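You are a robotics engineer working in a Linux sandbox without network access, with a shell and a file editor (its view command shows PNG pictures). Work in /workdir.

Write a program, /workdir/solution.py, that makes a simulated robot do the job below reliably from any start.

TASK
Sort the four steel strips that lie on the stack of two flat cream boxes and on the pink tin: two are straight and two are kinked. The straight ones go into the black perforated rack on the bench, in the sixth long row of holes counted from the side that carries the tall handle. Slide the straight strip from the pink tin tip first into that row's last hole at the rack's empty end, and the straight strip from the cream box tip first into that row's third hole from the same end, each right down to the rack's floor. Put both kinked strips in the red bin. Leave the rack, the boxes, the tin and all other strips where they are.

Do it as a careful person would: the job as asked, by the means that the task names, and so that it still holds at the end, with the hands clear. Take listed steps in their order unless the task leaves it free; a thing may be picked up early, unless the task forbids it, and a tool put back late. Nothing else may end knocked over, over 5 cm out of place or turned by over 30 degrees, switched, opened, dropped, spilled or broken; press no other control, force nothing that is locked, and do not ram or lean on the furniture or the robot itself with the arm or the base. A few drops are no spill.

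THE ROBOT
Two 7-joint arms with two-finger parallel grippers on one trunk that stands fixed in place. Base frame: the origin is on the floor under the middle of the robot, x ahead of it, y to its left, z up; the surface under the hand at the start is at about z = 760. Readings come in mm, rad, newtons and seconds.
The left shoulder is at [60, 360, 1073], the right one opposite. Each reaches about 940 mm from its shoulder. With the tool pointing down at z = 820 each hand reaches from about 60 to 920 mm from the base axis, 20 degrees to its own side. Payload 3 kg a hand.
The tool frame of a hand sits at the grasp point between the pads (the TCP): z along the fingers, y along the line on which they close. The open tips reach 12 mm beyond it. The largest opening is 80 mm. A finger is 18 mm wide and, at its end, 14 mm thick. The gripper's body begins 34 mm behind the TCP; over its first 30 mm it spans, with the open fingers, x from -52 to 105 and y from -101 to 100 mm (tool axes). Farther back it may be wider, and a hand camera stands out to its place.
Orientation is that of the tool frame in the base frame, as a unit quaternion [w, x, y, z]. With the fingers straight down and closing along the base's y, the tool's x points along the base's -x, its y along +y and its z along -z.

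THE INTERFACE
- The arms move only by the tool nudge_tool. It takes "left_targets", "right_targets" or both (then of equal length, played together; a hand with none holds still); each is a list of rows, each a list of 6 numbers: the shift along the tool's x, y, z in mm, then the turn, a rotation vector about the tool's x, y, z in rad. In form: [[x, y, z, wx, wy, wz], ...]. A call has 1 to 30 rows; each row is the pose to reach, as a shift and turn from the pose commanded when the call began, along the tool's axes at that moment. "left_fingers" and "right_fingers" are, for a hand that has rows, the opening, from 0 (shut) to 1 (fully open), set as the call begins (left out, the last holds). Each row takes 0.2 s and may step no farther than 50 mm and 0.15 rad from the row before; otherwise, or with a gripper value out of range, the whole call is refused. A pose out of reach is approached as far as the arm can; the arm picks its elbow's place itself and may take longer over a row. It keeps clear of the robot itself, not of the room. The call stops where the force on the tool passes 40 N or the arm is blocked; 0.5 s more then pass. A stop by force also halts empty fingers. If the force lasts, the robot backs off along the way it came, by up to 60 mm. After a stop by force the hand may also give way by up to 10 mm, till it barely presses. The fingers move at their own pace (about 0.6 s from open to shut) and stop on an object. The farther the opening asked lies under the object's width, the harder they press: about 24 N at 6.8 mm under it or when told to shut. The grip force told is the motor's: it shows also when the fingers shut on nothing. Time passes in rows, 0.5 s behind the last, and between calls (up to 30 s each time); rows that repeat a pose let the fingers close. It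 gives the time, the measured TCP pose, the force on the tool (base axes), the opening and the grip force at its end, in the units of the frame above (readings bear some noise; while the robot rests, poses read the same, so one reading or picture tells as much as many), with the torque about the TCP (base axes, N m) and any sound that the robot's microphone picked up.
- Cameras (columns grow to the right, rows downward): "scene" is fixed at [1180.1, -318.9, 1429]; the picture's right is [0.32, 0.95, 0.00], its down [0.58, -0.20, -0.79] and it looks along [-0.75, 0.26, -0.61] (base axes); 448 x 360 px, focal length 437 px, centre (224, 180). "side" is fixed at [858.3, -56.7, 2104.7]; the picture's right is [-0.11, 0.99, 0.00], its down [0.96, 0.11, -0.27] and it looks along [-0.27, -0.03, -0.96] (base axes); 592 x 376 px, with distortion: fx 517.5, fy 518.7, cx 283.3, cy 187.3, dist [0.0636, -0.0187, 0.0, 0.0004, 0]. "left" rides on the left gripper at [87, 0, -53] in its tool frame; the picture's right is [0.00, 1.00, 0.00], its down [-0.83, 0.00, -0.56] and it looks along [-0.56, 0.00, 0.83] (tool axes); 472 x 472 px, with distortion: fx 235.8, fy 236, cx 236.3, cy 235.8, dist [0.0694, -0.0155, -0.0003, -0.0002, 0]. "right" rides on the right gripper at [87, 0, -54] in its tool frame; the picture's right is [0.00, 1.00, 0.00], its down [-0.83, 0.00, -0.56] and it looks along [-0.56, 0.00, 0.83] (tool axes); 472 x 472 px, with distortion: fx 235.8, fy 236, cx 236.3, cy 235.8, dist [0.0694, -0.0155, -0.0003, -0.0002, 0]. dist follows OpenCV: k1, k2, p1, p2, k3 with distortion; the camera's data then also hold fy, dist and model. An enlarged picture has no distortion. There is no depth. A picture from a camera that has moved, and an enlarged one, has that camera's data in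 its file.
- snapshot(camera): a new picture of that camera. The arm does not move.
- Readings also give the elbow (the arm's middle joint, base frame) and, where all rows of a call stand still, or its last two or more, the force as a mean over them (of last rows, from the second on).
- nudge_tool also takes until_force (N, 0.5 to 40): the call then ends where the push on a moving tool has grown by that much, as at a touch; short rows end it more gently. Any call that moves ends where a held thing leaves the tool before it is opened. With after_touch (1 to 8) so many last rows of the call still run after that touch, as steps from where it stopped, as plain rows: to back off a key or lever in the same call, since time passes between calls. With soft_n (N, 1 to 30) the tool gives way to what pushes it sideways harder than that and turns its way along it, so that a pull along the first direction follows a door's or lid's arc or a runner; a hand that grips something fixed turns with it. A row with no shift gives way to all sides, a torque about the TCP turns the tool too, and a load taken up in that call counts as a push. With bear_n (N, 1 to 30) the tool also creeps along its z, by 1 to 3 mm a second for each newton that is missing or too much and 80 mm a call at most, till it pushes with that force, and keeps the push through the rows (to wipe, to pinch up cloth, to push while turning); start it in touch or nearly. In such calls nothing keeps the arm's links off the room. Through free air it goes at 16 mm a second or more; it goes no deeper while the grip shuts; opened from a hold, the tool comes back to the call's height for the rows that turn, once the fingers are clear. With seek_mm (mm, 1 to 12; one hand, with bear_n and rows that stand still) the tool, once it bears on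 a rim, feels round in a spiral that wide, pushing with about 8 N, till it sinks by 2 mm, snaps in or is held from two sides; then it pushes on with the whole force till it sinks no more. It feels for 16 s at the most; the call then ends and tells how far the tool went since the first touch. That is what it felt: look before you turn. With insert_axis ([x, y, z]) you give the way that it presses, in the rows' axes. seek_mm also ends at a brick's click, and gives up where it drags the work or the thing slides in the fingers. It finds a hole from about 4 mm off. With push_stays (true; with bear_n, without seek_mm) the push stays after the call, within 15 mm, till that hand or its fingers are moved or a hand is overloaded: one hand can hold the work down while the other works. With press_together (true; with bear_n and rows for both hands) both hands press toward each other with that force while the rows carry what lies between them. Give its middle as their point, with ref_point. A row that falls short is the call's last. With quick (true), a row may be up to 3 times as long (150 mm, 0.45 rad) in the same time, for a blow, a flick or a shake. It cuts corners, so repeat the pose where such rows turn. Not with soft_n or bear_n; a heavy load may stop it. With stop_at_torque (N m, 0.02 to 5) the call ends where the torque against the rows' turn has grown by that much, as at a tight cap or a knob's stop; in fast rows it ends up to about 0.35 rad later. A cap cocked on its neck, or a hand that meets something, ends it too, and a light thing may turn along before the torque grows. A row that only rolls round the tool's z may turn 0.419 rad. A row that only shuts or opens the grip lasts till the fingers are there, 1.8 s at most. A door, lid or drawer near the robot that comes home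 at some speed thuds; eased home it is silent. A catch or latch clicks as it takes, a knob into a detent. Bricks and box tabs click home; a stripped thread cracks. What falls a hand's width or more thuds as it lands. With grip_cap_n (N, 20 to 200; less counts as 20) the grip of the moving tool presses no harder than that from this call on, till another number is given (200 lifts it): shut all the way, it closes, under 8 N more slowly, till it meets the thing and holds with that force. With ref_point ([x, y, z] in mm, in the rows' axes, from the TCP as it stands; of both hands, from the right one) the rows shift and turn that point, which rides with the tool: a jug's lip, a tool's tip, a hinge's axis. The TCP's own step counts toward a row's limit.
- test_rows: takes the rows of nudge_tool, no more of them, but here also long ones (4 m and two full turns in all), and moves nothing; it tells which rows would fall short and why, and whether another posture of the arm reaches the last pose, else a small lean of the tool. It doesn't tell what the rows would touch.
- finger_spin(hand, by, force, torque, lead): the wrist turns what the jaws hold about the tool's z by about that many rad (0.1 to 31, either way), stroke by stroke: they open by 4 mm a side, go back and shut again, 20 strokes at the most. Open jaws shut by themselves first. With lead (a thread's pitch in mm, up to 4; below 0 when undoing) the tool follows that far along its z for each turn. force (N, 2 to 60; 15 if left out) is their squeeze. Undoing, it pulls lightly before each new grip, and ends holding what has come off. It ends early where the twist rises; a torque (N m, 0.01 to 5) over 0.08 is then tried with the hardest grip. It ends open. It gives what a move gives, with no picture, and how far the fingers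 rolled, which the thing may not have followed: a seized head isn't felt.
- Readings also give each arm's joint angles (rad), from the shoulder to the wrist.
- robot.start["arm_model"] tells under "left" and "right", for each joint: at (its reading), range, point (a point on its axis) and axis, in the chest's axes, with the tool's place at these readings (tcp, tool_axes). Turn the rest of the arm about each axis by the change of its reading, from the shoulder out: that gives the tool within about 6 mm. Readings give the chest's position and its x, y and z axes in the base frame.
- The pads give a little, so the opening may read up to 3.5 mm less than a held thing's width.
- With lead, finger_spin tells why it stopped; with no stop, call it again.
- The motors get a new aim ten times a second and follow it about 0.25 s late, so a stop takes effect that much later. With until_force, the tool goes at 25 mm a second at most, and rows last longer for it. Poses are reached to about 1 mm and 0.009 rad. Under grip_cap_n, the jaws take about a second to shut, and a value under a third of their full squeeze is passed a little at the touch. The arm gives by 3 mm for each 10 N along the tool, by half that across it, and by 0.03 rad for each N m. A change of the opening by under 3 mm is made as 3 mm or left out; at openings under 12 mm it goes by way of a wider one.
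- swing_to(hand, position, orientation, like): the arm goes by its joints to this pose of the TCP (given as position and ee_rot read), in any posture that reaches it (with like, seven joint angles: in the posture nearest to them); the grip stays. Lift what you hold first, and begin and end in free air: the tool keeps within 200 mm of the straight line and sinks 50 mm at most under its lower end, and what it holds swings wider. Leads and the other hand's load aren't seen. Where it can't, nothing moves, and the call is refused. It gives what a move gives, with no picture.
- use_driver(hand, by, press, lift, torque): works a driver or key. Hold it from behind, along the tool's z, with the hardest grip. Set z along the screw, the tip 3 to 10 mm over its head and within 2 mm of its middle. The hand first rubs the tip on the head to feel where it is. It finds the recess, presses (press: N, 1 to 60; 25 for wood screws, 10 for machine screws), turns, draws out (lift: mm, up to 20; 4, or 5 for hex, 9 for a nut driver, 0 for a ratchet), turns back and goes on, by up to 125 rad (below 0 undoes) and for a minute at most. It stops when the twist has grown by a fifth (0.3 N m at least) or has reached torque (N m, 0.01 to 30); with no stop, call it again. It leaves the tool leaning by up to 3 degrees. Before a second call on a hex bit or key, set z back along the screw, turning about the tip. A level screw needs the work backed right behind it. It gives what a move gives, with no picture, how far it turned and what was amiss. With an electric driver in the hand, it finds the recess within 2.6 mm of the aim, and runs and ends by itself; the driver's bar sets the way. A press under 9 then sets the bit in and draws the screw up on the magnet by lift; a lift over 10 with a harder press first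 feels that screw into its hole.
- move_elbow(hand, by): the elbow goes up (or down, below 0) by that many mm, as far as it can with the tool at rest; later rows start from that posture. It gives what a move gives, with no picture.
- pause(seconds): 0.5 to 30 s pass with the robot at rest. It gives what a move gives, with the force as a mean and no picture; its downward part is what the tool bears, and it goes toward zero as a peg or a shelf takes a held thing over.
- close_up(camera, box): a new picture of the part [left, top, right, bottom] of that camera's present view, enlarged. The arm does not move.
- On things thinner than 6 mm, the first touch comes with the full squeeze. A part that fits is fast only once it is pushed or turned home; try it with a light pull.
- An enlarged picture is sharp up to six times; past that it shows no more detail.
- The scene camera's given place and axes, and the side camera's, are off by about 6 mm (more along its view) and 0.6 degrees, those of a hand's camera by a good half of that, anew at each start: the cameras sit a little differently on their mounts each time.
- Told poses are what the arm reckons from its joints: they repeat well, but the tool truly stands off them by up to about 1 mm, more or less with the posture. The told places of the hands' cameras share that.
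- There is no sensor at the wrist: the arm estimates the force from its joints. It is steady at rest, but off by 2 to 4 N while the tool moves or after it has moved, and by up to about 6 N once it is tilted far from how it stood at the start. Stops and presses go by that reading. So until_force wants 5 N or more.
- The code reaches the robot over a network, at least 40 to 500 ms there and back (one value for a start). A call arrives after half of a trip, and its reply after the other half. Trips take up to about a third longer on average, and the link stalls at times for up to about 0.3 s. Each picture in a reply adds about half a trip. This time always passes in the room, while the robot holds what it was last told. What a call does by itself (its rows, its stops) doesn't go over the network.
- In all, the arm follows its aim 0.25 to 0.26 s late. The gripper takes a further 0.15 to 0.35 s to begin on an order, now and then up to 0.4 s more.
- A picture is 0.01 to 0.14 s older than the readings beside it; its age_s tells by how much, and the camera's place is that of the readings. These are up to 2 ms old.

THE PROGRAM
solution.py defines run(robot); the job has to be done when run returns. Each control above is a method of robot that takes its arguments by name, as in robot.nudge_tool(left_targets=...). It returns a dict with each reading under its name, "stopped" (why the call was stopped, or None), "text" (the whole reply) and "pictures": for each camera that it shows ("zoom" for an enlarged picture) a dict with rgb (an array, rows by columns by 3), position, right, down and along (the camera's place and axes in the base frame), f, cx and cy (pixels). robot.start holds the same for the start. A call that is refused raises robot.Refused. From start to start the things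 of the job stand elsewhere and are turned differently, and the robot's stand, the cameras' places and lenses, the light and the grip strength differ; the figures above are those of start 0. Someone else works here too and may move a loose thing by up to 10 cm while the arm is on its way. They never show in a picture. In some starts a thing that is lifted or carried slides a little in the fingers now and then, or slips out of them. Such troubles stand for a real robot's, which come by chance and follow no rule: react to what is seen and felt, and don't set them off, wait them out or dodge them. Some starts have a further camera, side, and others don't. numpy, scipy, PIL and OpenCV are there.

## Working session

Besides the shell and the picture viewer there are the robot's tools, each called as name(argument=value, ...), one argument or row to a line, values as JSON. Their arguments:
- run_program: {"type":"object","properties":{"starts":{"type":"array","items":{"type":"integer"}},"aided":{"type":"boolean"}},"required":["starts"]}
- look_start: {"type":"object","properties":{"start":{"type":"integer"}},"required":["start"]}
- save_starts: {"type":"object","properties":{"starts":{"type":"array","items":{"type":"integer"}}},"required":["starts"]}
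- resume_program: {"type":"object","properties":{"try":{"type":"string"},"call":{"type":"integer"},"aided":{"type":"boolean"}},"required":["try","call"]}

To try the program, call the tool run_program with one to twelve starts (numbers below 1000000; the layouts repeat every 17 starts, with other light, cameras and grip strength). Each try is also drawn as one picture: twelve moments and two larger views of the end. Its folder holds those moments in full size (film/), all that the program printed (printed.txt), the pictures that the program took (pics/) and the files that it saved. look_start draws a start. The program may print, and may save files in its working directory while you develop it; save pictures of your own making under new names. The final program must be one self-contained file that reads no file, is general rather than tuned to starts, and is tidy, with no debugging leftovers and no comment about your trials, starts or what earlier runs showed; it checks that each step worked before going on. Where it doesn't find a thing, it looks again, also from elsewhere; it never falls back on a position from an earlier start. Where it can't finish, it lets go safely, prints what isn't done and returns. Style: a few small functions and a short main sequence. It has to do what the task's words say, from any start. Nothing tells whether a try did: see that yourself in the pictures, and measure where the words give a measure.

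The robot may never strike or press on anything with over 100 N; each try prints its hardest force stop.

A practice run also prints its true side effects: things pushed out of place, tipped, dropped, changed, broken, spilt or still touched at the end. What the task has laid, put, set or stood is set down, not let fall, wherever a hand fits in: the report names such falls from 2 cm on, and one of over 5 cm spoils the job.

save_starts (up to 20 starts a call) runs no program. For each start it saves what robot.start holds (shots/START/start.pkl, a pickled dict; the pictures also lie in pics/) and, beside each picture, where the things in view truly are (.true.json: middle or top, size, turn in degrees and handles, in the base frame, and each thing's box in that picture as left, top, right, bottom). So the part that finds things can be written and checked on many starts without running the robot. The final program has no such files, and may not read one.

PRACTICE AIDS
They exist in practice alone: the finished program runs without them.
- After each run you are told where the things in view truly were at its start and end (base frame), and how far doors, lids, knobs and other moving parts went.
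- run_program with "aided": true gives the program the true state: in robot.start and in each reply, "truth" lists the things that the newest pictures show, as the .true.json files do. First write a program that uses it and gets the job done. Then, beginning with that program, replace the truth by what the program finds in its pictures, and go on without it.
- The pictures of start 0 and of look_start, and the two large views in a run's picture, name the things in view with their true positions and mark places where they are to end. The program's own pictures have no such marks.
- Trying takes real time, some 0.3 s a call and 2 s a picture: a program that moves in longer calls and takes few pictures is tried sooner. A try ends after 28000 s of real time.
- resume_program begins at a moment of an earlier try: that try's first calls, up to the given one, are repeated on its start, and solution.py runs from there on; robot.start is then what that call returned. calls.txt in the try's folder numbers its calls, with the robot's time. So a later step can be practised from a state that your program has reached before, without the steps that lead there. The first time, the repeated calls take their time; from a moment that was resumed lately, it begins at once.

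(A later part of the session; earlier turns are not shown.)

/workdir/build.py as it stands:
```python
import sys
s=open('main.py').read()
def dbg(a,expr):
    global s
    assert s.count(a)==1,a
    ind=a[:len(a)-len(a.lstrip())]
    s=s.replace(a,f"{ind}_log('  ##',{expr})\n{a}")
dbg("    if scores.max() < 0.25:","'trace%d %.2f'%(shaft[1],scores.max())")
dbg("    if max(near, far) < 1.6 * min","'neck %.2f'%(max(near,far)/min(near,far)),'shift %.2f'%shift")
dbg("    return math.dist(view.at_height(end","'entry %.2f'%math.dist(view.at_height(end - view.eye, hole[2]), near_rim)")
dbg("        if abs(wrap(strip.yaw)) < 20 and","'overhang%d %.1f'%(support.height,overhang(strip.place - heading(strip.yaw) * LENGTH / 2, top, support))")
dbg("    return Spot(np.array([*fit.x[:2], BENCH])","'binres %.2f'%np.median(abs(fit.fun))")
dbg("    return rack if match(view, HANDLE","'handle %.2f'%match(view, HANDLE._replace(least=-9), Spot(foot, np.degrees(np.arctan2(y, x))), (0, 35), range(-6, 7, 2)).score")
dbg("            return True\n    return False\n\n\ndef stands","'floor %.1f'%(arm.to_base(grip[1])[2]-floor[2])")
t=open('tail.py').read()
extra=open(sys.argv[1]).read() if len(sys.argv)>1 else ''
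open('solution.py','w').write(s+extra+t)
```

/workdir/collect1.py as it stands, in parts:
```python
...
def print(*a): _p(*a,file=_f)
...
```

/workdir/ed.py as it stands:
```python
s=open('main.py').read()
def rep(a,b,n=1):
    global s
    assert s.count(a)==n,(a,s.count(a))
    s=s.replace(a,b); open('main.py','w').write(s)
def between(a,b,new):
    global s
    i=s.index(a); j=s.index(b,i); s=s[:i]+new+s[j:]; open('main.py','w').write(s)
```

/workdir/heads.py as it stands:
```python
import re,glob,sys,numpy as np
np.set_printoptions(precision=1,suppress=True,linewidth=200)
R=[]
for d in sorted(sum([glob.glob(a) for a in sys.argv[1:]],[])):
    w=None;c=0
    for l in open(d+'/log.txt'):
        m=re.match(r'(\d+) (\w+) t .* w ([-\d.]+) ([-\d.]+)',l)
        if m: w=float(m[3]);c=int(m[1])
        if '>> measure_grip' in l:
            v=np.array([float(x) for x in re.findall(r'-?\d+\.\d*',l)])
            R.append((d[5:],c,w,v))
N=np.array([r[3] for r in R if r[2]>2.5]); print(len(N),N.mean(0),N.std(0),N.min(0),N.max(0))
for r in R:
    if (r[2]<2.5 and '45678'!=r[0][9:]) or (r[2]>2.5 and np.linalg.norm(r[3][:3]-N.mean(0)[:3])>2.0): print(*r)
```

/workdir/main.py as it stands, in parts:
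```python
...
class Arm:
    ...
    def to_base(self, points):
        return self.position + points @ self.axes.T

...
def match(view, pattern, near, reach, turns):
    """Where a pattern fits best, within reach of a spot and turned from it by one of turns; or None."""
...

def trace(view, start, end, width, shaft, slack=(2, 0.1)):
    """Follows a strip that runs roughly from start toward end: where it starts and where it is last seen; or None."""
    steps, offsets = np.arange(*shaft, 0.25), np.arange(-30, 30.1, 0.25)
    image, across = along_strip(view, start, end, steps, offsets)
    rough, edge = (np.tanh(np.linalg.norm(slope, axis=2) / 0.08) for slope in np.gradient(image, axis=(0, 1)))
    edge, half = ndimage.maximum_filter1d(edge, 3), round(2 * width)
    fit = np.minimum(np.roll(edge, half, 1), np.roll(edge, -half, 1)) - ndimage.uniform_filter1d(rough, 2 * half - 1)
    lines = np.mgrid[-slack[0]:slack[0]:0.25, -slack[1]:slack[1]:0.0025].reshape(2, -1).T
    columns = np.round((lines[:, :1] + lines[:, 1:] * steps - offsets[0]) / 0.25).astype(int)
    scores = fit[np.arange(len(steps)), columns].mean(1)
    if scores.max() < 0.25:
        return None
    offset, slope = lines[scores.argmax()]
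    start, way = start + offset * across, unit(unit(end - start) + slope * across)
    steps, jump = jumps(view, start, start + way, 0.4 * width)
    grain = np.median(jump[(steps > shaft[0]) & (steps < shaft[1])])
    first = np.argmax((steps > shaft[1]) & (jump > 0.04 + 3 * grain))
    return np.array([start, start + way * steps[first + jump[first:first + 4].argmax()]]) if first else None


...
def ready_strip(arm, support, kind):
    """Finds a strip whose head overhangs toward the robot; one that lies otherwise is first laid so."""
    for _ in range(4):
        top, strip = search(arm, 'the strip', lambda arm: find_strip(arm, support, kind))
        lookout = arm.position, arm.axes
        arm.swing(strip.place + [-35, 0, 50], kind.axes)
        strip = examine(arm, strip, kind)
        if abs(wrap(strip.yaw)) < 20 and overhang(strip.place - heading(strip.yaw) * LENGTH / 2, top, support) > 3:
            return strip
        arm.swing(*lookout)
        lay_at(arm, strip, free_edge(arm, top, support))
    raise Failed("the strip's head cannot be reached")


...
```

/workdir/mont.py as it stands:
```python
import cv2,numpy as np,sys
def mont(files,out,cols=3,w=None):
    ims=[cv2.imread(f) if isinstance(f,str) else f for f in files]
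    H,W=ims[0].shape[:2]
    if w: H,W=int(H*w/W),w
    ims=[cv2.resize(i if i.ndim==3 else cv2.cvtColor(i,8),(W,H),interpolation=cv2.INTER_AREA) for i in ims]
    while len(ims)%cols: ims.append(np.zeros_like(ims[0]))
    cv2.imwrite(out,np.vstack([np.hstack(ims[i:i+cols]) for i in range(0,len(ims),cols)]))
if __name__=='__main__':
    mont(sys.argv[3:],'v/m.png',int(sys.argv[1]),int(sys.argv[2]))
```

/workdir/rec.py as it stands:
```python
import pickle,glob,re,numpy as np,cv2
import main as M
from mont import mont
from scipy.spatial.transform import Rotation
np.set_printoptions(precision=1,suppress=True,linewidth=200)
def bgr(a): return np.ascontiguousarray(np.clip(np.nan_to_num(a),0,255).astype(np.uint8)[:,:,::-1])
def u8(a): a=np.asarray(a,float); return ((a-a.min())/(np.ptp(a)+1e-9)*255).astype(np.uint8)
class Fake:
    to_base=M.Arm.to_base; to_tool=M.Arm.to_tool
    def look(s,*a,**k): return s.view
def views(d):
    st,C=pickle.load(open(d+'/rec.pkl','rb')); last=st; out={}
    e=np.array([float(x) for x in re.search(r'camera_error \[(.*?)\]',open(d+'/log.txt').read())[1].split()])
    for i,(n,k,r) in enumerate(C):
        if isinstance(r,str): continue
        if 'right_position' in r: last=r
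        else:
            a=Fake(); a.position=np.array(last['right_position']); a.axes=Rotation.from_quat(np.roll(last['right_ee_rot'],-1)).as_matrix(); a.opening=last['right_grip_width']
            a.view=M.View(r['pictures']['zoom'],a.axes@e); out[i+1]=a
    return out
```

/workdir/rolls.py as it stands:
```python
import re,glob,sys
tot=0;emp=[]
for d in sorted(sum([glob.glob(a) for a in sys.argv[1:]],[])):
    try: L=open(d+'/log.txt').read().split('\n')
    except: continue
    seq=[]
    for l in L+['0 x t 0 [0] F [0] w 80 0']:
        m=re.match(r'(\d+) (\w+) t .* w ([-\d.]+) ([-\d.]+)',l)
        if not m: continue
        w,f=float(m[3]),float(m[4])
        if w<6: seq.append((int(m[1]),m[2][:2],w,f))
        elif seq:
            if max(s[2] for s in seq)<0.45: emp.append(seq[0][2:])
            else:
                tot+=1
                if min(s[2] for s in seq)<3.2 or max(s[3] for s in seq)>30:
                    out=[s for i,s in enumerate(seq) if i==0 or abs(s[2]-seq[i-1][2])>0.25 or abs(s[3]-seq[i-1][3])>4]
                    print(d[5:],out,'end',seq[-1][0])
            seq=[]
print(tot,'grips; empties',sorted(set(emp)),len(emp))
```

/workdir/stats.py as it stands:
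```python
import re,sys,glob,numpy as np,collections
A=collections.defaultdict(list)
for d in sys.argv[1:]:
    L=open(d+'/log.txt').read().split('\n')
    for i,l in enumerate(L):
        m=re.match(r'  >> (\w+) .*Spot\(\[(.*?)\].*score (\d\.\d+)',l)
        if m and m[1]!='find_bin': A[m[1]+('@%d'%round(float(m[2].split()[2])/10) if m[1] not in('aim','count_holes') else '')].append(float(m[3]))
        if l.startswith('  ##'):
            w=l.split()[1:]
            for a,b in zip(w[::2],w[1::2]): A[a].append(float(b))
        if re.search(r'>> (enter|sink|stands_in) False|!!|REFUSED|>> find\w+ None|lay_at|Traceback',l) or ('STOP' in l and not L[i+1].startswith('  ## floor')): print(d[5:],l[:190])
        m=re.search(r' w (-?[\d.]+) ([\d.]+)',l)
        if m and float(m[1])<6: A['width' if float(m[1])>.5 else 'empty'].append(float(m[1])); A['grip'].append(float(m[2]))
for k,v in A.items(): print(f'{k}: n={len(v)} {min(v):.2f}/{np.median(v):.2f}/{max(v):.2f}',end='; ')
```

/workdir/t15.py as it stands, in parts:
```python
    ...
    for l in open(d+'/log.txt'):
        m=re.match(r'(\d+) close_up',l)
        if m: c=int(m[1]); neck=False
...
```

```bash
cd /workdir && python - <<'E'
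from ed import *
rep("top, support) > 3:","top, support) > 0:")
E
python build.py && cp main.py main_v5.py && python -c "
import random
random.seed(5)
out=[]
for l in (0,1,2,3,4,5,6,7,8,9,10,16):
    while True:
        n=random.randrange(2000,999999)
        if n%17==l: out.append(n);break
print(out)"
```

```text
[725985, 883168, 401253, 169357, 305358, 210550, 616613, 356310, 732249, 577737, 11519, 126802]
```

run_program(
  starts=[725985,883168,401253,169357,305358,210550,616613,356310,732249,577737,11519,126802],
)

```text
start 725985: the program ran to its end; ended at 256 s after 127 calls; force stops 0; side effects: none; picture: runs/029_start725985/film.png
truly, at the start (base frame, mm): steel strip middle [567.0, -10.0, 877.0], turned 0.0 degrees; rack hole 48 in row 6 top [817.0, -29.0, 790.0], turned -88.0 degrees; steel strip middle [484.0, 245.0, 857.0], turned 0.0 degrees; rack hole 46 in row 6 top [816.0, -2.0, 790.0], turned -88.0 degrees; kinked reject strip middle [484.0, 95.0, 857.0], turned 0.0 degrees; red reject bin middle [633.0, -279.0, 822.0], turned 174.0 degrees; kinked reject strip middle [484.0, 165.0, 857.0], turned 0.0 degrees; flat packing box middle [560.0, 230.0, 832.0], turned -90.0 degrees; perforated coating rack middle [796.0, 284.0, 1189.0], turned -88.0 degrees; flat packing box middle [560.0, 230.0, 784.0], turned -90.0 degrees; lid middle [570.0, 0.0, 867.0], turned -90.0 degrees; steel strip middle [786.0, -204.0, 761.0], turned 57.0 degrees; steel strip middle [817.0, 430.0, 841.0], turned 32.0 degrees; steel strip middle [795.0, -166.0, 761.0], turned 49.0 degrees; steel strip middle [840.0, 412.0, 841.0], turned 152.0 degrees; steel strip middle [809.0, -201.0, 761.0], turned 64.0 degrees
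truly, at the end (base frame, mm): steel strip middle [817.0, -35.0, 841.0], turned 84.0 degrees; rack hole 48 in row 6 top [817.0, -29.0, 790.0], turned -88.0 degrees; steel strip middle [811.0, -5.0, 841.0], turned 28.0 degrees; rack hole 46 in row 6 top [816.0, -2.0, 790.0], turned -88.0 degrees; kinked reject strip middle [636.0, -281.0, 765.0], turned -25.0 degrees; red reject bin middle [633.0, -279.0, 822.0], turned 174.0 degrees; kinked reject strip middle [631.0, -287.0, 765.0], turned -23.0 degrees; lid middle [570.0, 0.0, 867.0], turned -90.0 degrees; steel strip middle [786.0, -204.0, 761.0], turned 57.0 degrees; steel strip middle [809.0, -201.0, 761.0], turned 64.0 degrees; steel strip middle [795.0, -166.0, 761.0], turned 49.0 degrees; tea tin middle [570.0, 0.0, 816.0], turned -90.0 degrees; steel strip middle [800.0, -137.0, 761.0], turned 36.0 degrees; steel strip middle [842.0, -196.0, 761.0], turned 70.0 degrees; steel strip middle [896.0, -244.0, 761.0], turned -8.0 degrees; steel strip middle [890.0, -123.0, 761.0], turned 11.0 degrees

start 883168: the program ran to its end; ended at 267 s after 121 calls; force stops 0; side effects: none; picture: runs/029_start883168/film.png
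truly, at the start (base frame, mm): steel strip middle [567.0, -10.0, 877.0], turned 0.0 degrees; rack hole 48 in row 6 top [817.0, -29.0, 790.0], turned -88.0 degrees; steel strip middle [484.0, 245.0, 857.0], turned 0.0 degrees; rack hole 46 in row 6 top [816.0, -3.0, 790.0], turned -88.0 degrees; kinked reject strip middle [484.0, 95.0, 857.0], turned 0.0 degrees; red reject bin middle [544.0, -273.0, 822.0], turned 173.0 degrees; kinked reject strip middle [484.0, 165.0, 857.0], turned 0.0 degrees; perforated coating rack middle [796.0, 284.0, 1189.0], turned -88.0 degrees; flat packing box middle [560.0, 230.0, 832.0], turned -90.0 degrees; lid middle [570.0, 0.0, 867.0], turned -90.0 degrees; flat packing box middle [560.0, 230.0, 784.0], turned -90.0 degrees; steel strip middle [817.0, 430.0, 841.0], turned 32.0 degrees; steel strip middle [840.0, 411.0, 841.0], turned 152.0 degrees; steel strip middle [835.0, 421.0, 841.0], turned 92.0 degrees; tea tin middle [570.0, 0.0, 816.0], turned -90.0 degrees; steel strip middle [786.0, -204.0, 761.0], turned 57.0 degrees
truly, at the end (base frame, mm): steel strip middle [817.0, -34.0, 842.0], turned 100.0 degrees; rack hole 48 in row 6 top [817.0, -29.0, 790.0], turned -88.0 degrees; steel strip middle [822.0, 0.0, 841.0], turned -151.0 degrees; rack hole 46 in row 6 top [816.0, -3.0, 790.0], turned -88.0 degrees; kinked reject strip middle [543.0, -281.0, 765.0], turned -9.0 degrees; red reject bin middle [544.0, -273.0, 822.0], turned 173.0 degrees; kinked reject strip middle [541.0, -279.0, 765.0], turned -31.0 degrees; lid middle [570.0, 0.0, 867.0], turned -90.0 degrees; tea tin middle [570.0, 0.0, 816.0], turned -90.0 degrees; steel strip middle [786.0, -204.0, 761.0], turned 57.0 degrees; steel strip middle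 [795.0, -166.0, 761.0], turned 49.0 degrees; steel strip middle [809.0, -201.0, 761.0], turned 64.0 degrees; steel strip middle [800.0, -138.0, 761.0], turned 36.0 degrees; steel strip middle [842.0, -196.0, 761.0], turned 70.0 degrees; steel strip middle [896.0, -244.0, 761.0], turned -8.0 degrees

start 401253: the program ran to its end; ended at 264 s after 130 calls; force stops 0; side effects: none; picture: runs/029_start401253/film.png
truly, at the start (base frame, mm): steel strip middle [567.0, -10.0, 877.0], turned 0.0 degrees; rack hole 48 in row 6 top [817.0, -29.0, 790.0], turned -88.0 degrees; steel strip middle [484.0, 245.0, 857.0], turned 0.0 degrees; rack hole 46 in row 6 top [816.0, -3.0, 790.0], turned -88.0 degrees; kinked reject strip middle [484.0, 95.0, 857.0], turned 0.0 degrees; red reject bin middle [609.0, -239.0, 822.0], turned 25.0 degrees; kinked reject strip middle [484.0, 165.0, 857.0], turned 0.0 degrees; flat packing box middle [560.0, 230.0, 832.0], turned -90.0 degrees; flat packing box middle [560.0, 230.0, 784.0], turned -90.0 degrees; lid middle [570.0, 0.0, 867.0], turned -90.0 degrees; perforated coating rack middle [796.0, 284.0, 1189.0], turned -88.0 degrees; tea tin middle [570.0, 0.0, 816.0], turned -90.0 degrees
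truly, at the end (base frame, mm): steel strip middle [817.0, -35.0, 841.0], turned 89.0 degrees; rack hole 48 in row 6 top [817.0, -29.0, 790.0], turned -88.0 degrees; steel strip middle [812.0, -5.0, 841.0], turned 26.0 degrees; rack hole 46 in row 6 top [816.0, -3.0, 790.0], turned -88.0 degrees; kinked reject strip middle [615.0, -237.0, 765.0], turned 9.0 degrees; red reject bin middle [609.0, -239.0, 822.0], turned 25.0 degrees; kinked reject strip middle [612.0, -245.0, 765.0], turned 8.0 degrees; lid middle [570.0, 0.0, 867.0], turned -90.0 degrees; tea tin middle [570.0, 0.0, 816.0], turned -90.0 degrees; steel strip middle [786.0, -204.0, 761.0], turned 57.0 degrees; steel strip middle [795.0, -166.0, 761.0], turned 49.0 degrees; steel strip middle [809.0, -201.0, 761.0], turned 64.0 degrees; steel strip middle [800.0, -138.0, 761.0], turned 36.0 degrees; steel strip middle [842.0, -196.0, 761.0], turned 70.0 degrees; steel strip middle [896.0, -244.0, 761.0], turned -8.0 degrees; steel strip middle [890.0, -124.0, 761.0], turned 11.0 degrees

start 169357: the program ran to its end; ended at 292 s after 133 calls; force stops 0; side effects: none; picture: runs/029_start169357/film.png
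truly, at the start (base frame, mm): steel strip middle [517.0, 40.0, 877.0], turned 0.0 degrees; rack hole 48 in row 6 top [767.0, 21.0, 790.0], turned -88.0 degrees; steel strip middle [434.0, 295.0, 857.0], turned 0.0 degrees; rack hole 46 in row 6 top [766.0, 47.0, 790.0], turned -88.0 degrees; kinked reject strip middle [434.0, 145.0, 857.0], turned 0.0 degrees; red reject bin middle [516.0, -327.0, 822.0], turned -102.0 degrees; kinked reject strip middle [434.0, 215.0, 857.0], turned 0.0 degrees; perforated coating rack middle [746.0, 334.0, 1189.0], turned -88.0 degrees; flat packing box middle [510.0, 280.0, 832.0], turned -90.0 degrees; flat packing box middle [510.0, 280.0, 784.0], turned -90.0 degrees; lid middle [520.0, 50.0, 867.0], turned -90.0 degrees; steel strip middle [767.0, 480.0, 841.0], turned 32.0 degrees; steel strip middle [790.0, 461.0, 841.0], turned 152.0 degrees; steel strip middle [785.0, 471.0, 841.0], turned 92.0 degrees; steel strip middle [772.0, 491.0, 841.0], turned 92.0 degrees; steel strip middle [796.0, 478.0, 841.0], turned 92.0 degrees
truly, at the end (base frame, mm): steel strip middle [769.0, 15.0, 841.0], turned 101.0 degrees; rack hole 48 in row 6 top [767.0, 21.0, 790.0], turned -88.0 degrees; steel strip middle [763.0, 46.0, 842.0], turned 6.0 degrees; rack hole 46 in row 6 top [766.0, 47.0, 790.0], turned -88.0 degrees; kinked reject strip middle [522.0, -326.0, 766.0], turned 63.0 degrees; red reject bin middle [516.0, -327.0, 822.0], turned -102.0 degrees; kinked reject strip middle [520.0, -333.0, 765.0], turned 53.0 degrees; steel strip middle [736.0, -154.0, 761.0], turned 57.0 degrees; steel strip middle [759.0, -151.0, 761.0], turned 64.0 degrees; steel strip middle [745.0, -116.0, 761.0], turned 49.0 degrees; steel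 strip middle [792.0, -146.0, 761.0], turned 70.0 degrees; lid middle [520.0, 50.0, 867.0], turned -90.0 degrees; steel strip middle [750.0, -88.0, 761.0], turned 36.0 degrees; steel strip middle [846.0, -194.0, 761.0], turned -8.0 degrees

start 305358: the program ran to its end; ended at 233 s after 124 calls; force stops 0; side effects: none; picture: runs/029_start305358/film.png
truly, at the start (base frame, mm): steel strip middle [517.0, 40.0, 877.0], turned 0.0 degrees; rack hole 48 in row 6 top [767.0, 21.0, 790.0], turned -88.0 degrees; steel strip middle [434.0, 295.0, 857.0], turned 0.0 degrees; rack hole 46 in row 6 top [766.0, 47.0, 790.0], turned -88.0 degrees; kinked reject strip middle [434.0, 145.0, 857.0], turned 0.0 degrees; red reject bin middle [498.0, -329.0, 822.0], turned -20.0 degrees; kinked reject strip middle [434.0, 215.0, 857.0], turned 0.0 degrees; lid middle [520.0, 50.0, 867.0], turned -90.0 degrees; perforated coating rack middle [746.0, 334.0, 1189.0], turned -88.0 degrees; tea tin middle [520.0, 50.0, 816.0], turned -90.0 degrees; flat packing box middle [510.0, 280.0, 832.0], turned -90.0 degrees; steel strip middle [736.0, -154.0, 761.0], turned 57.0 degrees; steel strip middle [745.0, -116.0, 761.0], turned 49.0 degrees; steel strip middle [759.0, -151.0, 761.0], turned 64.0 degrees; steel strip middle [750.0, -88.0, 761.0], turned 36.0 degrees; steel strip middle [767.0, 480.0, 841.0], turned 32.0 degrees
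truly, at the end (base frame, mm): steel strip middle [767.0, 15.0, 841.0], turned 84.0 degrees; rack hole 48 in row 6 top [767.0, 21.0, 790.0], turned -88.0 degrees; steel strip middle [772.0, 50.0, 841.0], turned -153.0 degrees; rack hole 46 in row 6 top [766.0, 47.0, 790.0], turned -88.0 degrees; kinked reject strip middle [495.0, -340.0, 765.0], turned -22.0 degrees; red reject bin middle [498.0, -329.0, 822.0], turned -20.0 degrees; kinked reject strip middle [495.0, -335.0, 765.0], turned -40.0 degrees; steel strip middle [736.0, -154.0, 761.0], turned 57.0 degrees; lid middle [520.0, 50.0, 867.0], turned -90.0 degrees; steel strip middle [759.0, -151.0, 761.0], turned 64.0 degrees; tea tin middle [520.0, 50.0, 816.0], turned -90.0 degrees; steel strip middle [745.0, -116.0, 761.0], turned 49.0 degrees; steel strip middle [750.0, -88.0, 761.0], turned 36.0 degrees; steel strip middle [792.0, -146.0, 761.0], turned 70.0 degrees

start 210550: the program ran to its end; ended at 288 s after 127 calls; force stops 0; side effects: none; picture: runs/029_start210550/film.png
truly, at the start (base frame, mm): steel strip middle [567.0, -10.0, 877.0], turned 0.0 degrees; rack hole 48 in row 6 top [817.0, -29.0, 790.0], turned -88.0 degrees; steel strip middle [484.0, 245.0, 857.0], turned 0.0 degrees; rack hole 46 in row 6 top [816.0, -3.0, 790.0], turned -88.0 degrees; kinked reject strip middle [484.0, 95.0, 857.0], turned 0.0 degrees; red reject bin middle [515.0, -278.0, 822.0], turned -98.0 degrees; kinked reject strip middle [484.0, 165.0, 857.0], turned 0.0 degrees; flat packing box middle [560.0, 230.0, 832.0], turned -90.0 degrees; flat packing box middle [560.0, 230.0, 784.0], turned -90.0 degrees; perforated coating rack middle [796.0, 284.0, 1189.0], turned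 -88.0 degrees; lid middle [570.0, 0.0, 867.0], turned -90.0 degrees; steel strip middle [817.0, 430.0, 841.0], turned 32.0 degrees; steel strip middle [822.0, 441.0, 841.0], turned 92.0 degrees; steel strip middle [810.0, 473.0, 841.0], turned 92.0 degrees; steel strip middle [835.0, 421.0, 841.0], turned 92.0 degrees; steel strip middle [822.0, 454.0, 841.0], turned 92.0 degrees
truly, at the end (base frame, mm): steel strip middle [817.0, -35.0, 841.0], turned 85.0 degrees; rack hole 48 in row 6 top [817.0, -29.0, 790.0], turned -88.0 degrees; steel strip middle [812.0, -5.0, 841.0], turned 12.0 degrees; rack hole 46 in row 6 top [816.0, -3.0, 790.0], turned -88.0 degrees; kinked reject strip middle [518.0, -278.0, 766.0], turned 64.0 degrees; red reject bin middle [515.0, -278.0, 822.0], turned -98.0 degrees; kinked reject strip middle [523.0, -282.0, 765.0], turned 56.0 degrees; lid middle [570.0, 0.0, 867.0], turned -90.0 degrees; tea tin middle [570.0, 0.0, 816.0], turned -90.0 degrees; steel strip middle [786.0, -204.0, 761.0], turned 57.0 degrees; steel strip middle [809.0, -201.0, 761.0], turned 64.0 degrees; steel strip middle [795.0, -166.0, 761.0], turned 49.0 degrees; steel strip middle [800.0, -138.0, 761.0], turned 36.0 degrees; steel strip middle [842.0, -196.0, 761.0], turned 70.0 degrees

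start 616613: the program ran to its end; ended at 238 s after 127 calls; force stops 0; side effects: none; picture: runs/029_start616613/film.png
truly, at the start (base frame, mm): steel strip middle [567.0, -10.0, 877.0], turned 0.0 degrees; rack hole 48 in row 6 top [817.0, -29.0, 790.0], turned -88.0 degrees; steel strip middle [484.0, 245.0, 857.0], turned 0.0 degrees; rack hole 46 in row 6 top [816.0, -3.0, 790.0], turned -88.0 degrees; kinked reject strip middle [484.0, 95.0, 857.0], turned 0.0 degrees; red reject bin middle [535.0, -262.0, 822.0], turned -115.0 degrees; kinked reject strip middle [484.0, 165.0, 857.0], turned 0.0 degrees; flat packing box middle [560.0, 230.0, 832.0], turned -90.0 degrees; flat packing box middle [560.0, 230.0, 784.0], turned -90.0 degrees; perforated coating rack middle [796.0, 284.0, 1189.0], turned -88.0 degrees; lid middle [570.0, 0.0, 867.0], turned -90.0 degrees; tea tin middle [570.0, 0.0, 816.0], turned -90.0 degrees; steel strip middle [817.0, 430.0, 841.0], turned 32.0 degrees; steel strip middle [835.0, 421.0, 841.0], turned 92.0 degrees; steel strip middle [840.0, 411.0, 841.0], turned 152.0 degrees; steel strip middle [822.0, 454.0, 841.0], turned 92.0 degrees
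truly, at the end (base frame, mm): steel strip middle [816.0, -35.0, 841.0], turned 83.0 degrees; rack hole 48 in row 6 top [817.0, -29.0, 790.0], turned -88.0 degrees; steel strip middle [821.0, -6.0, 841.0], turned 151.0 degrees; rack hole 46 in row 6 top [816.0, -3.0, 790.0], turned -88.0 degrees; kinked reject strip middle [537.0, -264.0, 766.0], turned 51.0 degrees; red reject bin middle [535.0, -262.0, 822.0], turned -115.0 degrees; kinked reject strip middle [535.0, -258.0, 765.0], turned 69.0 degrees; lid middle [570.0, 0.0, 867.0], turned -90.0 degrees; tea tin middle [570.0, 0.0, 816.0], turned -90.0 degrees; steel strip middle [786.0, -204.0, 761.0], turned 57.0 degrees; steel strip middle [795.0, -166.0, 761.0], turned 49.0 degrees; steel strip middle [809.0, -201.0, 761.0], turned 64.0 degrees; steel strip middle [800.0, -138.0, 761.0], turned 36.0 degrees; steel strip middle [842.0, -196.0, 761.0], turned 70.0 degrees; steel strip middle [896.0, -244.0, 761.0], turned -8.0 degrees

start 356310: the program ran to its end; ended at 235 s after 127 calls; force stops 0; side effects: none; picture: runs/029_start356310/film.png
truly, at the start (base frame, mm): steel strip middle [517.0, -60.0, 877.0], turned 0.0 degrees; rack hole 48 in row 6 top [767.0, -79.0, 790.0], turned -88.0 degrees; steel strip middle [434.0, 195.0, 857.0], turned 0.0 degrees; rack hole 46 in row 6 top [766.0, -52.0, 790.0], turned -88.0 degrees; kinked reject strip middle [434.0, 45.0, 857.0], turned 0.0 degrees; red reject bin middle [486.0, -460.0, 822.0], turned 90.0 degrees; kinked reject strip middle [434.0, 115.0, 857.0], turned 0.0 degrees; perforated coating rack middle [746.0, 234.0, 1189.0], turned -88.0 degrees; flat packing box middle [510.0, 180.0, 832.0], turned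 -90.0 degrees; lid middle [520.0, -50.0, 867.0], turned -90.0 degrees; flat packing box middle [510.0, 180.0, 784.0], turned -90.0 degrees; steel strip middle [767.0, 380.0, 841.0], turned 32.0 degrees; steel strip middle [790.0, 362.0, 841.0], turned 152.0 degrees; steel strip middle [784.0, 371.0, 841.0], turned 92.0 degrees; tea tin middle [520.0, -50.0, 816.0], turned -90.0 degrees; steel strip middle [772.0, 391.0, 841.0], turned 92.0 degrees
truly, at the end (base frame, mm): steel strip middle [767.0, -84.0, 841.0], turned 86.0 degrees; rack hole 48 in row 6 top [767.0, -79.0, 790.0], turned -88.0 degrees; steel strip middle [762.0, -54.0, 842.0], turned 12.0 degrees; rack hole 46 in row 6 top [766.0, -52.0, 790.0], turned -88.0 degrees; kinked reject strip middle [488.0, -456.0, 767.0], turned 79.0 degrees; red reject bin middle [486.0, -460.0, 822.0], turned 90.0 degrees; kinked reject strip middle [493.0, -460.0, 765.0], turned 71.0 degrees; steel strip middle [736.0, -254.0, 761.0], turned 57.0 degrees; steel strip middle [759.0, -251.0, 761.0], turned 64.0 degrees; steel strip middle [745.0, -216.0, 761.0], turned 49.0 degrees

start 732249: the program ran to its end; ended at 231 s after 124 calls; force stops 0; side effects: none; picture: runs/029_start732249/film.png
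truly, at the start (base frame, mm): steel strip middle [567.0, -60.0, 877.0], turned 0.0 degrees; rack hole 48 in row 6 top [817.0, -79.0, 790.0], turned -88.0 degrees; steel strip middle [484.0, 195.0, 857.0], turned 0.0 degrees; rack hole 46 in row 6 top [816.0, -53.0, 790.0], turned -88.0 degrees; kinked reject strip middle [484.0, 45.0, 857.0], turned 0.0 degrees; red reject bin middle [623.0, -299.0, 822.0], turned 101.0 degrees; kinked reject strip middle [484.0, 115.0, 857.0], turned 0.0 degrees; flat packing box middle [560.0, 180.0, 832.0], turned -90.0 degrees; lid middle [570.0, -50.0, 867.0], turned -90.0 degrees; perforated coating rack middle [796.0, 234.0, 1189.0], turned -88.0 degrees; flat packing box middle [560.0, 180.0, 784.0], turned -90.0 degrees; tea tin middle [570.0, -50.0, 816.0], turned -90.0 degrees; steel strip middle [817.0, 380.0, 841.0], turned 32.0 degrees; steel strip middle [835.0, 371.0, 841.0], turned 92.0 degrees; steel strip middle [840.0, 361.0, 841.0], turned 152.0 degrees; steel strip middle [822.0, 391.0, 841.0], turned 92.0 degrees
truly, at the end (base frame, mm): steel strip middle [817.0, -85.0, 841.0], turned 80.0 degrees; rack hole 48 in row 6 top [817.0, -79.0, 790.0], turned -88.0 degrees; steel strip middle [815.0, -48.0, 842.0], turned -65.0 degrees; rack hole 46 in row 6 top [816.0, -53.0, 790.0], turned -88.0 degrees; kinked reject strip middle [680.0, -290.0, 765.0], turned 78.0 degrees; red reject bin middle [623.0, -299.0, 822.0], turned 101.0 degrees; kinked reject strip middle [628.0, -298.0, 765.0], turned 86.0 degrees; steel strip middle [786.0, -254.0, 761.0], turned 57.0 degrees; steel strip middle [809.0, -251.0, 761.0], turned 64.0 degrees; steel strip middle [795.0, -216.0, 761.0], turned 49.0 degrees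; lid middle [570.0, -50.0, 867.0], turned -90.0 degrees; steel strip middle [800.0, -188.0, 761.0], turned 36.0 degrees; steel strip middle [842.0, -246.0, 761.0], turned 70.0 degrees; tea tin middle [570.0, -50.0, 816.0], turned -90.0 degrees; steel strip middle [896.0, -294.0, 761.0], turned -8.0 degrees; steel strip middle [890.0, -174.0, 761.0], turned 11.0 degrees

start 577737: the program ran to its end; ended at 227 s after 127 calls; force stops 0; side effects: none; picture: runs/029_start577737/film.png
truly, at the start (base frame, mm): steel strip middle [517.0, -10.0, 877.0], turned 0.0 degrees; rack hole 48 in row 6 top [767.0, -29.0, 790.0], turned -88.0 degrees; steel strip middle [434.0, 245.0, 857.0], turned 0.0 degrees; rack hole 46 in row 6 top [766.0, -3.0, 790.0], turned -88.0 degrees; kinked reject strip middle [434.0, 95.0, 857.0], turned 0.0 degrees; red reject bin middle [502.0, -198.0, 822.0], turned -80.0 degrees; kinked reject strip middle [434.0, 165.0, 857.0], turned 0.0 degrees; flat packing box middle [510.0, 230.0, 832.0], turned -90.0 degrees; perforated coating rack middle [746.0, 284.0, 1189.0], turned -88.0 degrees; flat packing box middle [510.0, 230.0, 784.0], turned -90.0 degrees; lid middle [520.0, 0.0, 867.0], turned -90.0 degrees; tea tin middle [520.0, 0.0, 816.0], turned -90.0 degrees; steel strip middle [767.0, 430.0, 841.0], turned 32.0 degrees; steel strip middle [790.0, 411.0, 841.0], turned 152.0 degrees; steel strip middle [785.0, 421.0, 841.0], turned 92.0 degrees; steel strip middle [772.0, 441.0, 841.0], turned 92.0 degrees
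truly, at the end (base frame, mm): steel strip middle [767.0, -34.0, 841.0], turned 93.0 degrees; rack hole 48 in row 6 top [767.0, -29.0, 790.0], turned -88.0 degrees; steel strip middle [762.0, -5.0, 842.0], turned 26.0 degrees; rack hole 46 in row 6 top [766.0, -3.0, 790.0], turned -88.0 degrees; kinked reject strip middle [502.0, -194.0, 765.0], turned 84.0 degrees; red reject bin middle [502.0, -198.0, 822.0], turned -80.0 degrees; kinked reject strip middle [508.0, -196.0, 765.0], turned 85.0 degrees; lid middle [520.0, 0.0, 867.0], turned -90.0 degrees; tea tin middle [520.0, 0.0, 816.0], turned -90.0 degrees; steel strip middle [736.0, -204.0, 761.0], turned 57.0 degrees; steel strip middle [745.0, -166.0, 761.0], turned 49.0 degrees; steel strip middle [759.0, -201.0, 761.0], turned 64.0 degrees; steel strip middle [750.0, -138.0, 761.0], turned 36.0 degrees; steel strip middle [792.0, -196.0, 761.0], turned 70.0 degrees; steel strip middle [846.0, -244.0, 761.0], turned -8.0 degrees; steel strip middle [840.0, -124.0, 761.0], turned 11.0 degrees

start 11519: the program ran to its end; ended at 235 s after 126 calls; force stops 0; side effects: none; picture: runs/029_start11519/film.png
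truly, at the start (base frame, mm): steel strip middle [567.0, 40.0, 877.0], turned 0.0 degrees; rack hole 48 in row 6 top [817.0, 21.0, 790.0], turned -88.0 degrees; steel strip middle [484.0, 295.0, 857.0], turned 0.0 degrees; rack hole 46 in row 6 top [816.0, 47.0, 790.0], turned -88.0 degrees; kinked reject strip middle [484.0, 145.0, 857.0], turned 0.0 degrees; red reject bin middle [578.0, -354.0, 822.0], turned 41.0 degrees; kinked reject strip middle [484.0, 215.0, 857.0], turned 0.0 degrees; flat packing box middle [560.0, 280.0, 832.0], turned -90.0 degrees; perforated coating rack middle [796.0, 334.0, 1189.0], turned -88.0 degrees; lid middle [570.0, 50.0, 867.0], turned -90.0 degrees; flat packing box middle [560.0, 280.0, 784.0], turned -90.0 degrees; steel strip middle [786.0, -154.0, 761.0], turned 57.0 degrees; steel strip middle [795.0, -116.0, 761.0], turned 49.0 degrees; steel strip middle [809.0, -151.0, 761.0], turned 64.0 degrees; steel strip middle [800.0, -88.0, 761.0], turned 36.0 degrees; tea tin middle [570.0, 50.0, 816.0], turned -90.0 degrees
truly, at the end (base frame, mm): steel strip middle [817.0, 15.0, 841.0], turned 85.0 degrees; rack hole 48 in row 6 top [817.0, 21.0, 790.0], turned -88.0 degrees; steel strip middle [811.0, 45.0, 841.0], turned 27.0 degrees; rack hole 46 in row 6 top [816.0, 47.0, 790.0], turned -88.0 degrees; kinked reject strip middle [581.0, -354.0, 765.0], turned 22.0 degrees; red reject bin middle [578.0, -354.0, 822.0], turned 41.0 degrees; kinked reject strip middle [582.0, -360.0, 765.0], turned 23.0 degrees; steel strip middle [786.0, -154.0, 761.0], turned 57.0 degrees; steel strip middle [809.0, -151.0, 761.0], turned 64.0 degrees; steel strip middle [795.0, -116.0, 761.0], turned 49.0 degrees; steel strip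 middle [842.0, -146.0, 761.0], turned 70.0 degrees; steel strip middle [800.0, -88.0, 761.0], turned 36.0 degrees; lid middle [570.0, 50.0, 867.0], turned -90.0 degrees

start 126802: the program ran to its end; ended at 244 s after 130 calls; force stops 0; side effects: none; picture: runs/029_start126802/film.png
truly, at the start (base frame, mm): steel strip middle [517.0, -10.0, 877.0], turned 0.0 degrees; rack hole 48 in row 6 top [767.0, -29.0, 790.0], turned -88.0 degrees; steel strip middle [434.0, 245.0, 857.0], turned 0.0 degrees; rack hole 46 in row 6 top [766.0, -3.0, 790.0], turned -88.0 degrees; kinked reject strip middle [434.0, 95.0, 857.0], turned 0.0 degrees; red reject bin middle [581.0, -341.0, 822.0], turned 90.0 degrees; kinked reject strip middle [434.0, 165.0, 857.0], turned 0.0 degrees; perforated coating rack middle [746.0, 284.0, 1189.0], turned -88.0 degrees; flat packing box middle [510.0, 230.0, 832.0], turned -90.0 degrees; lid middle [520.0, 0.0, 867.0], turned -90.0 degrees; steel strip middle [767.0, 430.0, 841.0], turned 32.0 degrees; steel strip middle [790.0, 411.0, 841.0], turned 152.0 degrees; steel strip middle [785.0, 421.0, 841.0], turned 92.0 degrees; steel strip middle [772.0, 441.0, 841.0], turned 92.0 degrees; steel strip middle [772.0, 454.0, 841.0], turned 92.0 degrees; steel strip middle [796.0, 428.0, 841.0], turned 92.0 degrees
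truly, at the end (base frame, mm): steel strip middle [770.0, -35.0, 841.0], turned 117.0 degrees; rack hole 48 in row 6 top [767.0, -29.0, 790.0], turned -88.0 degrees; steel strip middle [771.0, -2.0, 841.0], turned -171.0 degrees; rack hole 46 in row 6 top [766.0, -3.0, 790.0], turned -88.0 degrees; kinked reject strip middle [584.0, -336.0, 766.0], turned 94.0 degrees; red reject bin middle [581.0, -341.0, 823.0], turned 90.0 degrees; kinked reject strip middle [584.0, -340.0, 765.0], turned 76.0 degrees; steel strip middle [736.0, -204.0, 761.0], turned 57.0 degrees; steel strip middle [759.0, -201.0, 761.0], turned 64.0 degrees; steel strip middle [745.0, -166.0, 761.0], turned 49.0 degrees; steel strip middle [792.0, -196.0, 761.0], turned 70.0 degrees; steel strip middle [750.0, -138.0, 761.0], turned 36.0 degrees; steel strip middle [846.0, -244.0, 761.0], turned -8.0 degrees; lid middle [520.0, 0.0, 867.0], turned -90.0 degrees; steel strip middle [882.0, -225.0, 761.0], turned -22.0 degrees; steel strip middle [875.0, -186.0, 761.0], turned -6.0 degrees
```

```bash
cd /workdir && python stats.py runs/029*; echo; python rolls.py 'runs/029*' | cut -c1-200
```

```text
029_start11519 57 swing_to REFUSED it found no way there; nothing moved [803.0971680056604, 10.445786334031524, 1020.0]
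find_top@86: n=48 0.76/1.01/1.19; handle: n=24 0.44/0.58/0.80; find_rack@83: n=24 0.72/0.79/0.88; find_top@88: n=12 0.67/0.76/0.78; neck: n=48 6.53/19.14/34.56; shift: n=48 -1.00/0.00/0.50; examine@88: n=24 0.53/0.57/0.61; overhang876: n=12 9.10/11.35/17.40; ready_strip@88: n=12 0.53/0.56/0.59; width: n=482 0.80/3.40/3.60; grip: n=528 0.10/20.70/34.60; count_holes: n=24 0.75/0.81/0.91; trace80: n=71 0.56/0.74/0.85; aim: n=24 0.58/0.67/0.72; entry: n=24 0.15/0.85/2.61; floor: n=24 -4.40/-0.20/1.40; trace45: n=26 0.23/0.72/0.88; examine@86: n=72 0.70/0.78/0.86; overhang856: n=36 12.50/18.80/22.80; ready_strip@86: n=36 0.75/0.79/0.85; binres: n=48 0.76/1.44/2.34; empty: n=46 0.00/0.00/0.00; 
029_start126802 [(18, 'nu', 3.4, 22.0), (24, 'nu', 3.0, 20.4), (30, 'nu', 1.3, 21.1)] end 35
029_start126802 [(54, 'nu', 3.4, 21.6), (57, 'sw', 1.1, 21.4)] end 74
029_start126802 [(116, 'nu', 3.4, 22.0), (121, 'sw', 1.2, 21.7)] end 125
029_start169357 [(18, 'nu', 3.4, 21.9), (23, 'sw', 2.9, 20.5), (27, 'nu', 1.4, 18.0)] end 41
029_start169357 [(60, 'nu', 3.4, 20.0), (63, 'sw', 1.4, 17.7)] end 77
029_start305358 [(96, 'nu', 0.8, 0.1)] end 97
029_start356310 [(54, 'nu', 3.5, 21.7), (57, 'sw', 3.1, 21.4)] end 71
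029_start616613 [(51, 'nu', 3.3, 21.5), (54, 'sw', 1.1, 19.7)] end 71
029_start616613 [(88, 'nu', 3.3, 20.9), (97, 'nu', 1.5, 20.4)] end 97
029_start732249 [(54, 'nu', 3.4, 25.2), (57, 'sw', 3.0, 24.8), (68, 'nu', 1.3, 25.4)] end 68
029_start732249 [(85, 'nu', 3.0, 24.7)] end 94
029_start732249 [(110, 'nu', 3.4, 24.9), (113, 'sw', 0.8, 20.1)] end 119
49 grips; empties [(0.0, 8.4), (0.0, 11.0), (0.0, 11.2), (0.0, 13.3), (0.0, 13.6), (0.0, 13.7), (0.0, 14.5), (0.0, 15.0), (0.0, 15.1), (0.0, 15.7), (0.0, 16.4), (0.0, 16.9), (0.0, 17.2), (0.0, 18.1), 
```

```bash
cd /workdir && python heads.py 'runs/029*'; grep "## floor" runs/029*/log.txt | awk '$NF<-1.5'; sed -n '/^18 /,/^44 /p' runs/029_start169357/log.txt | grep -v close_up | cut -c1-130;  sed -n '/^85 /,/^100 /p' runs/029_start732249/log.txt | grep -v close_up | cut -c1-150
```

```text
36 [-5.1  0.1  2.9 72.   0.5 73.5] [0.5 0.6 0.4 1.  0.7 1.1] [-5.7 -1.3  2.3 68.4 -0.7 71.8] [-4.1  1.2  3.9 73.6  2.5 77. ]
029_start126802 60 1.1 [-3.5  0.2  4.4 53.5 -0.6 91.9]
029_start126802 63 1.1 [-1.1  0.5  8.1 52.2 -0.6 98.1]
029_start126802 66 1.1 [-1.5  0.2  7.5 52.2 -0.8 97.2]
029_start169357 27 1.4 [-9.6  2.1 -1.2 66.5  0.8 70.3]
029_start169357 30 1.4 [-5.3  0.8  2.9 69.7  1.1 75.7]
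029_start169357 33 1.4 [-5.1  1.3  3.1 70.3  1.6 75.4]
029_start169357 66 1.4 [-5.7  0.7  2.3 69.4  1.7 74.9]
029_start169357 69 1.4 [-5.6  1.   2.5 69.4  1.7 75.4]
029_start616613 57 1.1 [-0.3  0.9  7.4 67.7 -0.1 86.8]
029_start616613 60 1.1 [-3.2  0.4  4.  68.1  0.2 80.4]
029_start616613 63 1.1 [-3.4  0.7  3.8 68.4 -0.1 79.8]
runs/029_start126802/log.txt:  ## floor -4.4
18 nudge_tool t 43.9 [467.1, 39.7, 883.3] F [0.1, -0.2, 0.0] w 3.4 21.9  
19 nudge_tool t 45.5 [466.7, 39.2, 913.4] F [0.1, -0.7, -0.7] w 3.4 21.8  
20 nudge_tool t 47.6 [466.1, 38.8, 1033.0] F [0.9, 1.8, -2.5] w 3.4 21.7  
  >> pick [[-5.   0.   3. ] [71.4 -0.  74.3]]
21 swing_to t 51.8 [746.8, 14.1, 1019.9] F [0.5, -1.5, -1.1] w 3.4 22.0  
  >> count_holes Spot([766.1  23.2 828. ] yaw 92.0 score 0.82)
23 swing_to t 54.9 [761.2, 20.8, 1016.3] F [1.1, 0.0, -2.7] w 2.9 20.5  
24 nudge_tool t 57.1 [761.3, 20.7, 942.7] F [1.5, 0.7, -2.7] w 2.9 20.7  
  ## trace80 0.71
  >> measure_grip [[-5.6  0.5  2.5] [71.1  1.  73.5]]
27 nudge_tool t 60.7 [760.6, 19.3, 943.6] F [2.5, 1.4, -3.0] w 1.4 18.0  
  ## trace80 0.64
  >> measure_grip [[-9.6  2.1 -1.2] [66.5  0.8 70.3]]
30 nudge_tool t 63.9 [761.2, 18.5, 939.5] F [0.9, 1.5, -1.4] w 1.4 18.2  
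  ## trace80 0.66
  >> measure_grip [[-5.3  0.8  2.9] [69.7  1.1 75.7]]
33 nudge_tool t 67.1 [760.0, 18.6, 944.7] F [-0.6, 0.6, -1.1] w 1.4 18.1  
  ## trace80 0.64
  >> measure_grip [[-5.1  1.3  3.1] [70.3  1.6 75.4]]
  >> aim (Spot([764.9  22.6 830. ] yaw 92.0 score 0.71), [[-5.1  1.3  3.1] [70.3  1.6 75.4]])
36 nudge_tool t 71.1 [760.7, 18.8, 936.4] F [-0.2, 0.0, -1.3] w 1.4 18.1  
37 nudge_tool t 73.8 [760.6, 18.5, 923.2] F [-0.6, -0.1, -1.6] w 1.4 18.3  
  ## trace80 0.69
  ## entry 0.61
  >> enter True
39 nudge_tool t 79.0 [759.8, 19.0, 897.2] F [1.2, 0.5, -1.6] w 1.4 17.9  
40 nudge_tool t 80.8 [760.8, 11.7, 897.8] F [1.3, 1.0, -2.4] w 1.4 18.5  
41 nudge_tool t 84.2 [760.9, 12.6, 891.6] F [1.2, 0.4, -2.1] w 1.4 18.1 STOP stopped in row 12 (right hand): the force on the tool
  ## floor -0.6
  >> sink True
42 nudge_tool t 87.7 [760.9, 12.4, 891.5] F [1.4, 0.4, -2.3] w 24.5 0.0  
43 nudge_tool t 89.7 [760.8, 12.6, 877.9] F [0.4, 0.4, -0.9] w 24.5 0.0  
44 nudge_tool t 91.7 [723.0, -11.6, 916.7] F [0.4, 2.8, -2.5] w 24.5 0.1  
85 nudge_tool t 150.8 [437.3, 124.9, 864.6] F [0.3, -1.6, 0.4] w 3.0 24.7  
86 nudge_tool t 152.1 [437.1, 124.6, 894.1] F [0.8, -1.9, -2.5] w 3.0 25.1  
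87 nudge_tool t 153.9 [436.6, 125.3, 1014.0] F [-0.1, -1.4, -2.4] w 3.0 24.7  
  >> pick [[  6.    0.    7.5] [-97.5   0.   -7. ]]
88 swing_to t 156.1 [540.1, -300.3, 1180.0] F [0.3, 0.2, -1.1] w 3.0 25.1  
  ## binres 1.72
  >> find_bin Spot([ 622.  -298.2  760. ] yaw 101.0 score 0.00)
90 swing_to t 158.9 [629.1, -334.7, 990.2] F [-0.5, -0.9, 0.1] w 3.0 24.8  
  ## binres 1.01
  >> find_bin Spot([ 623.3 -298.5  760. ] yaw 100.6 score 0.00)
92 nudge_tool t 160.2 [630.3, -336.2, 950.8] F [0.8, -0.7, 0.2] w 3.0 25.1  
93 nudge_tool t 165.8 [630.4, -336.5, 829.5] F [-0.1, 0.4, 1.2] w 3.0 25.1  
94 nudge_tool t 167.9 [630.4, -335.7, 804.5] F [-0.5, -0.2, -0.8] w 2.9 24.5  
95 nudge_tool t 170.9 [630.3, -335.9, 804.5] F [-0.3, -0.1, -0.9] w 19.8 0.1  
96 nudge_tool t 174.5 [630.3, -335.9, 804.5] F [-0.5, -0.1, -0.7] w 0.0 11.0  
97 nudge_tool t 177.2 [630.0, -335.7, 985.2] F [0.6, -0.8, -2.0] w 0.0 11.3  
98 nudge_tool t 180.6 [630.0, -335.7, 985.1] F [0.4, -0.9, -1.5] w 79.8 0.0  
  >> put_in_bin None
100 swing_to t 184.7 [430.2, 129.9, 1180.1] F [1.3, -1.3, -2.0] w 79.8 0.0  
```

```bash
cd /workdir && diff main.py main_v5.py; cat > t16.py <<'E'
import re,glob,inspect
from rec import *
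src=inspect.getsource(M.trace).replace("(steps > shaft[1]) & (jump","(steps > 0.7 * shaft[1]) & (jump").replace('def trace','def trace2')
exec(src,M.__dict__)
n=0;bad=0
for d in sorted(glob.glob('runs/019*')+glob.glob('runs/025*')+glob.glob('runs/029*')):
    if d.endswith('t45678'): continue
    V=views(d); c=0; grip=None
    for l in open(d+'/log.txt'):
        m=re.match(r'(\d+) close_up',l)
        if m: c=int(m[1])
        if '## trace80' in l:
            a=V[c]; args=(a.view,*a.to_base(grip),np.clip(a.opening+0.4,1.8,3.7),(22,80))
            r1,r2=M.trace(*args),M.trace2(*args); n+=1
            if r1 is None or r2 is None or np.abs(r1-r2).max()>0.3: bad+=1; print(d,c,a.opening,[None if r is None else round(np.linalg.norm(r[1]-r[0]),1) for r in (r1,r2)])
        if '>> measure_grip' in l or '>> pick' in l: grip=np.array([float(x) for x in re.findall(r'-?\d+\.\d*',l)]).reshape(2,3)
print(n,bad)
E
python t16.py
```

```text
199 0
```

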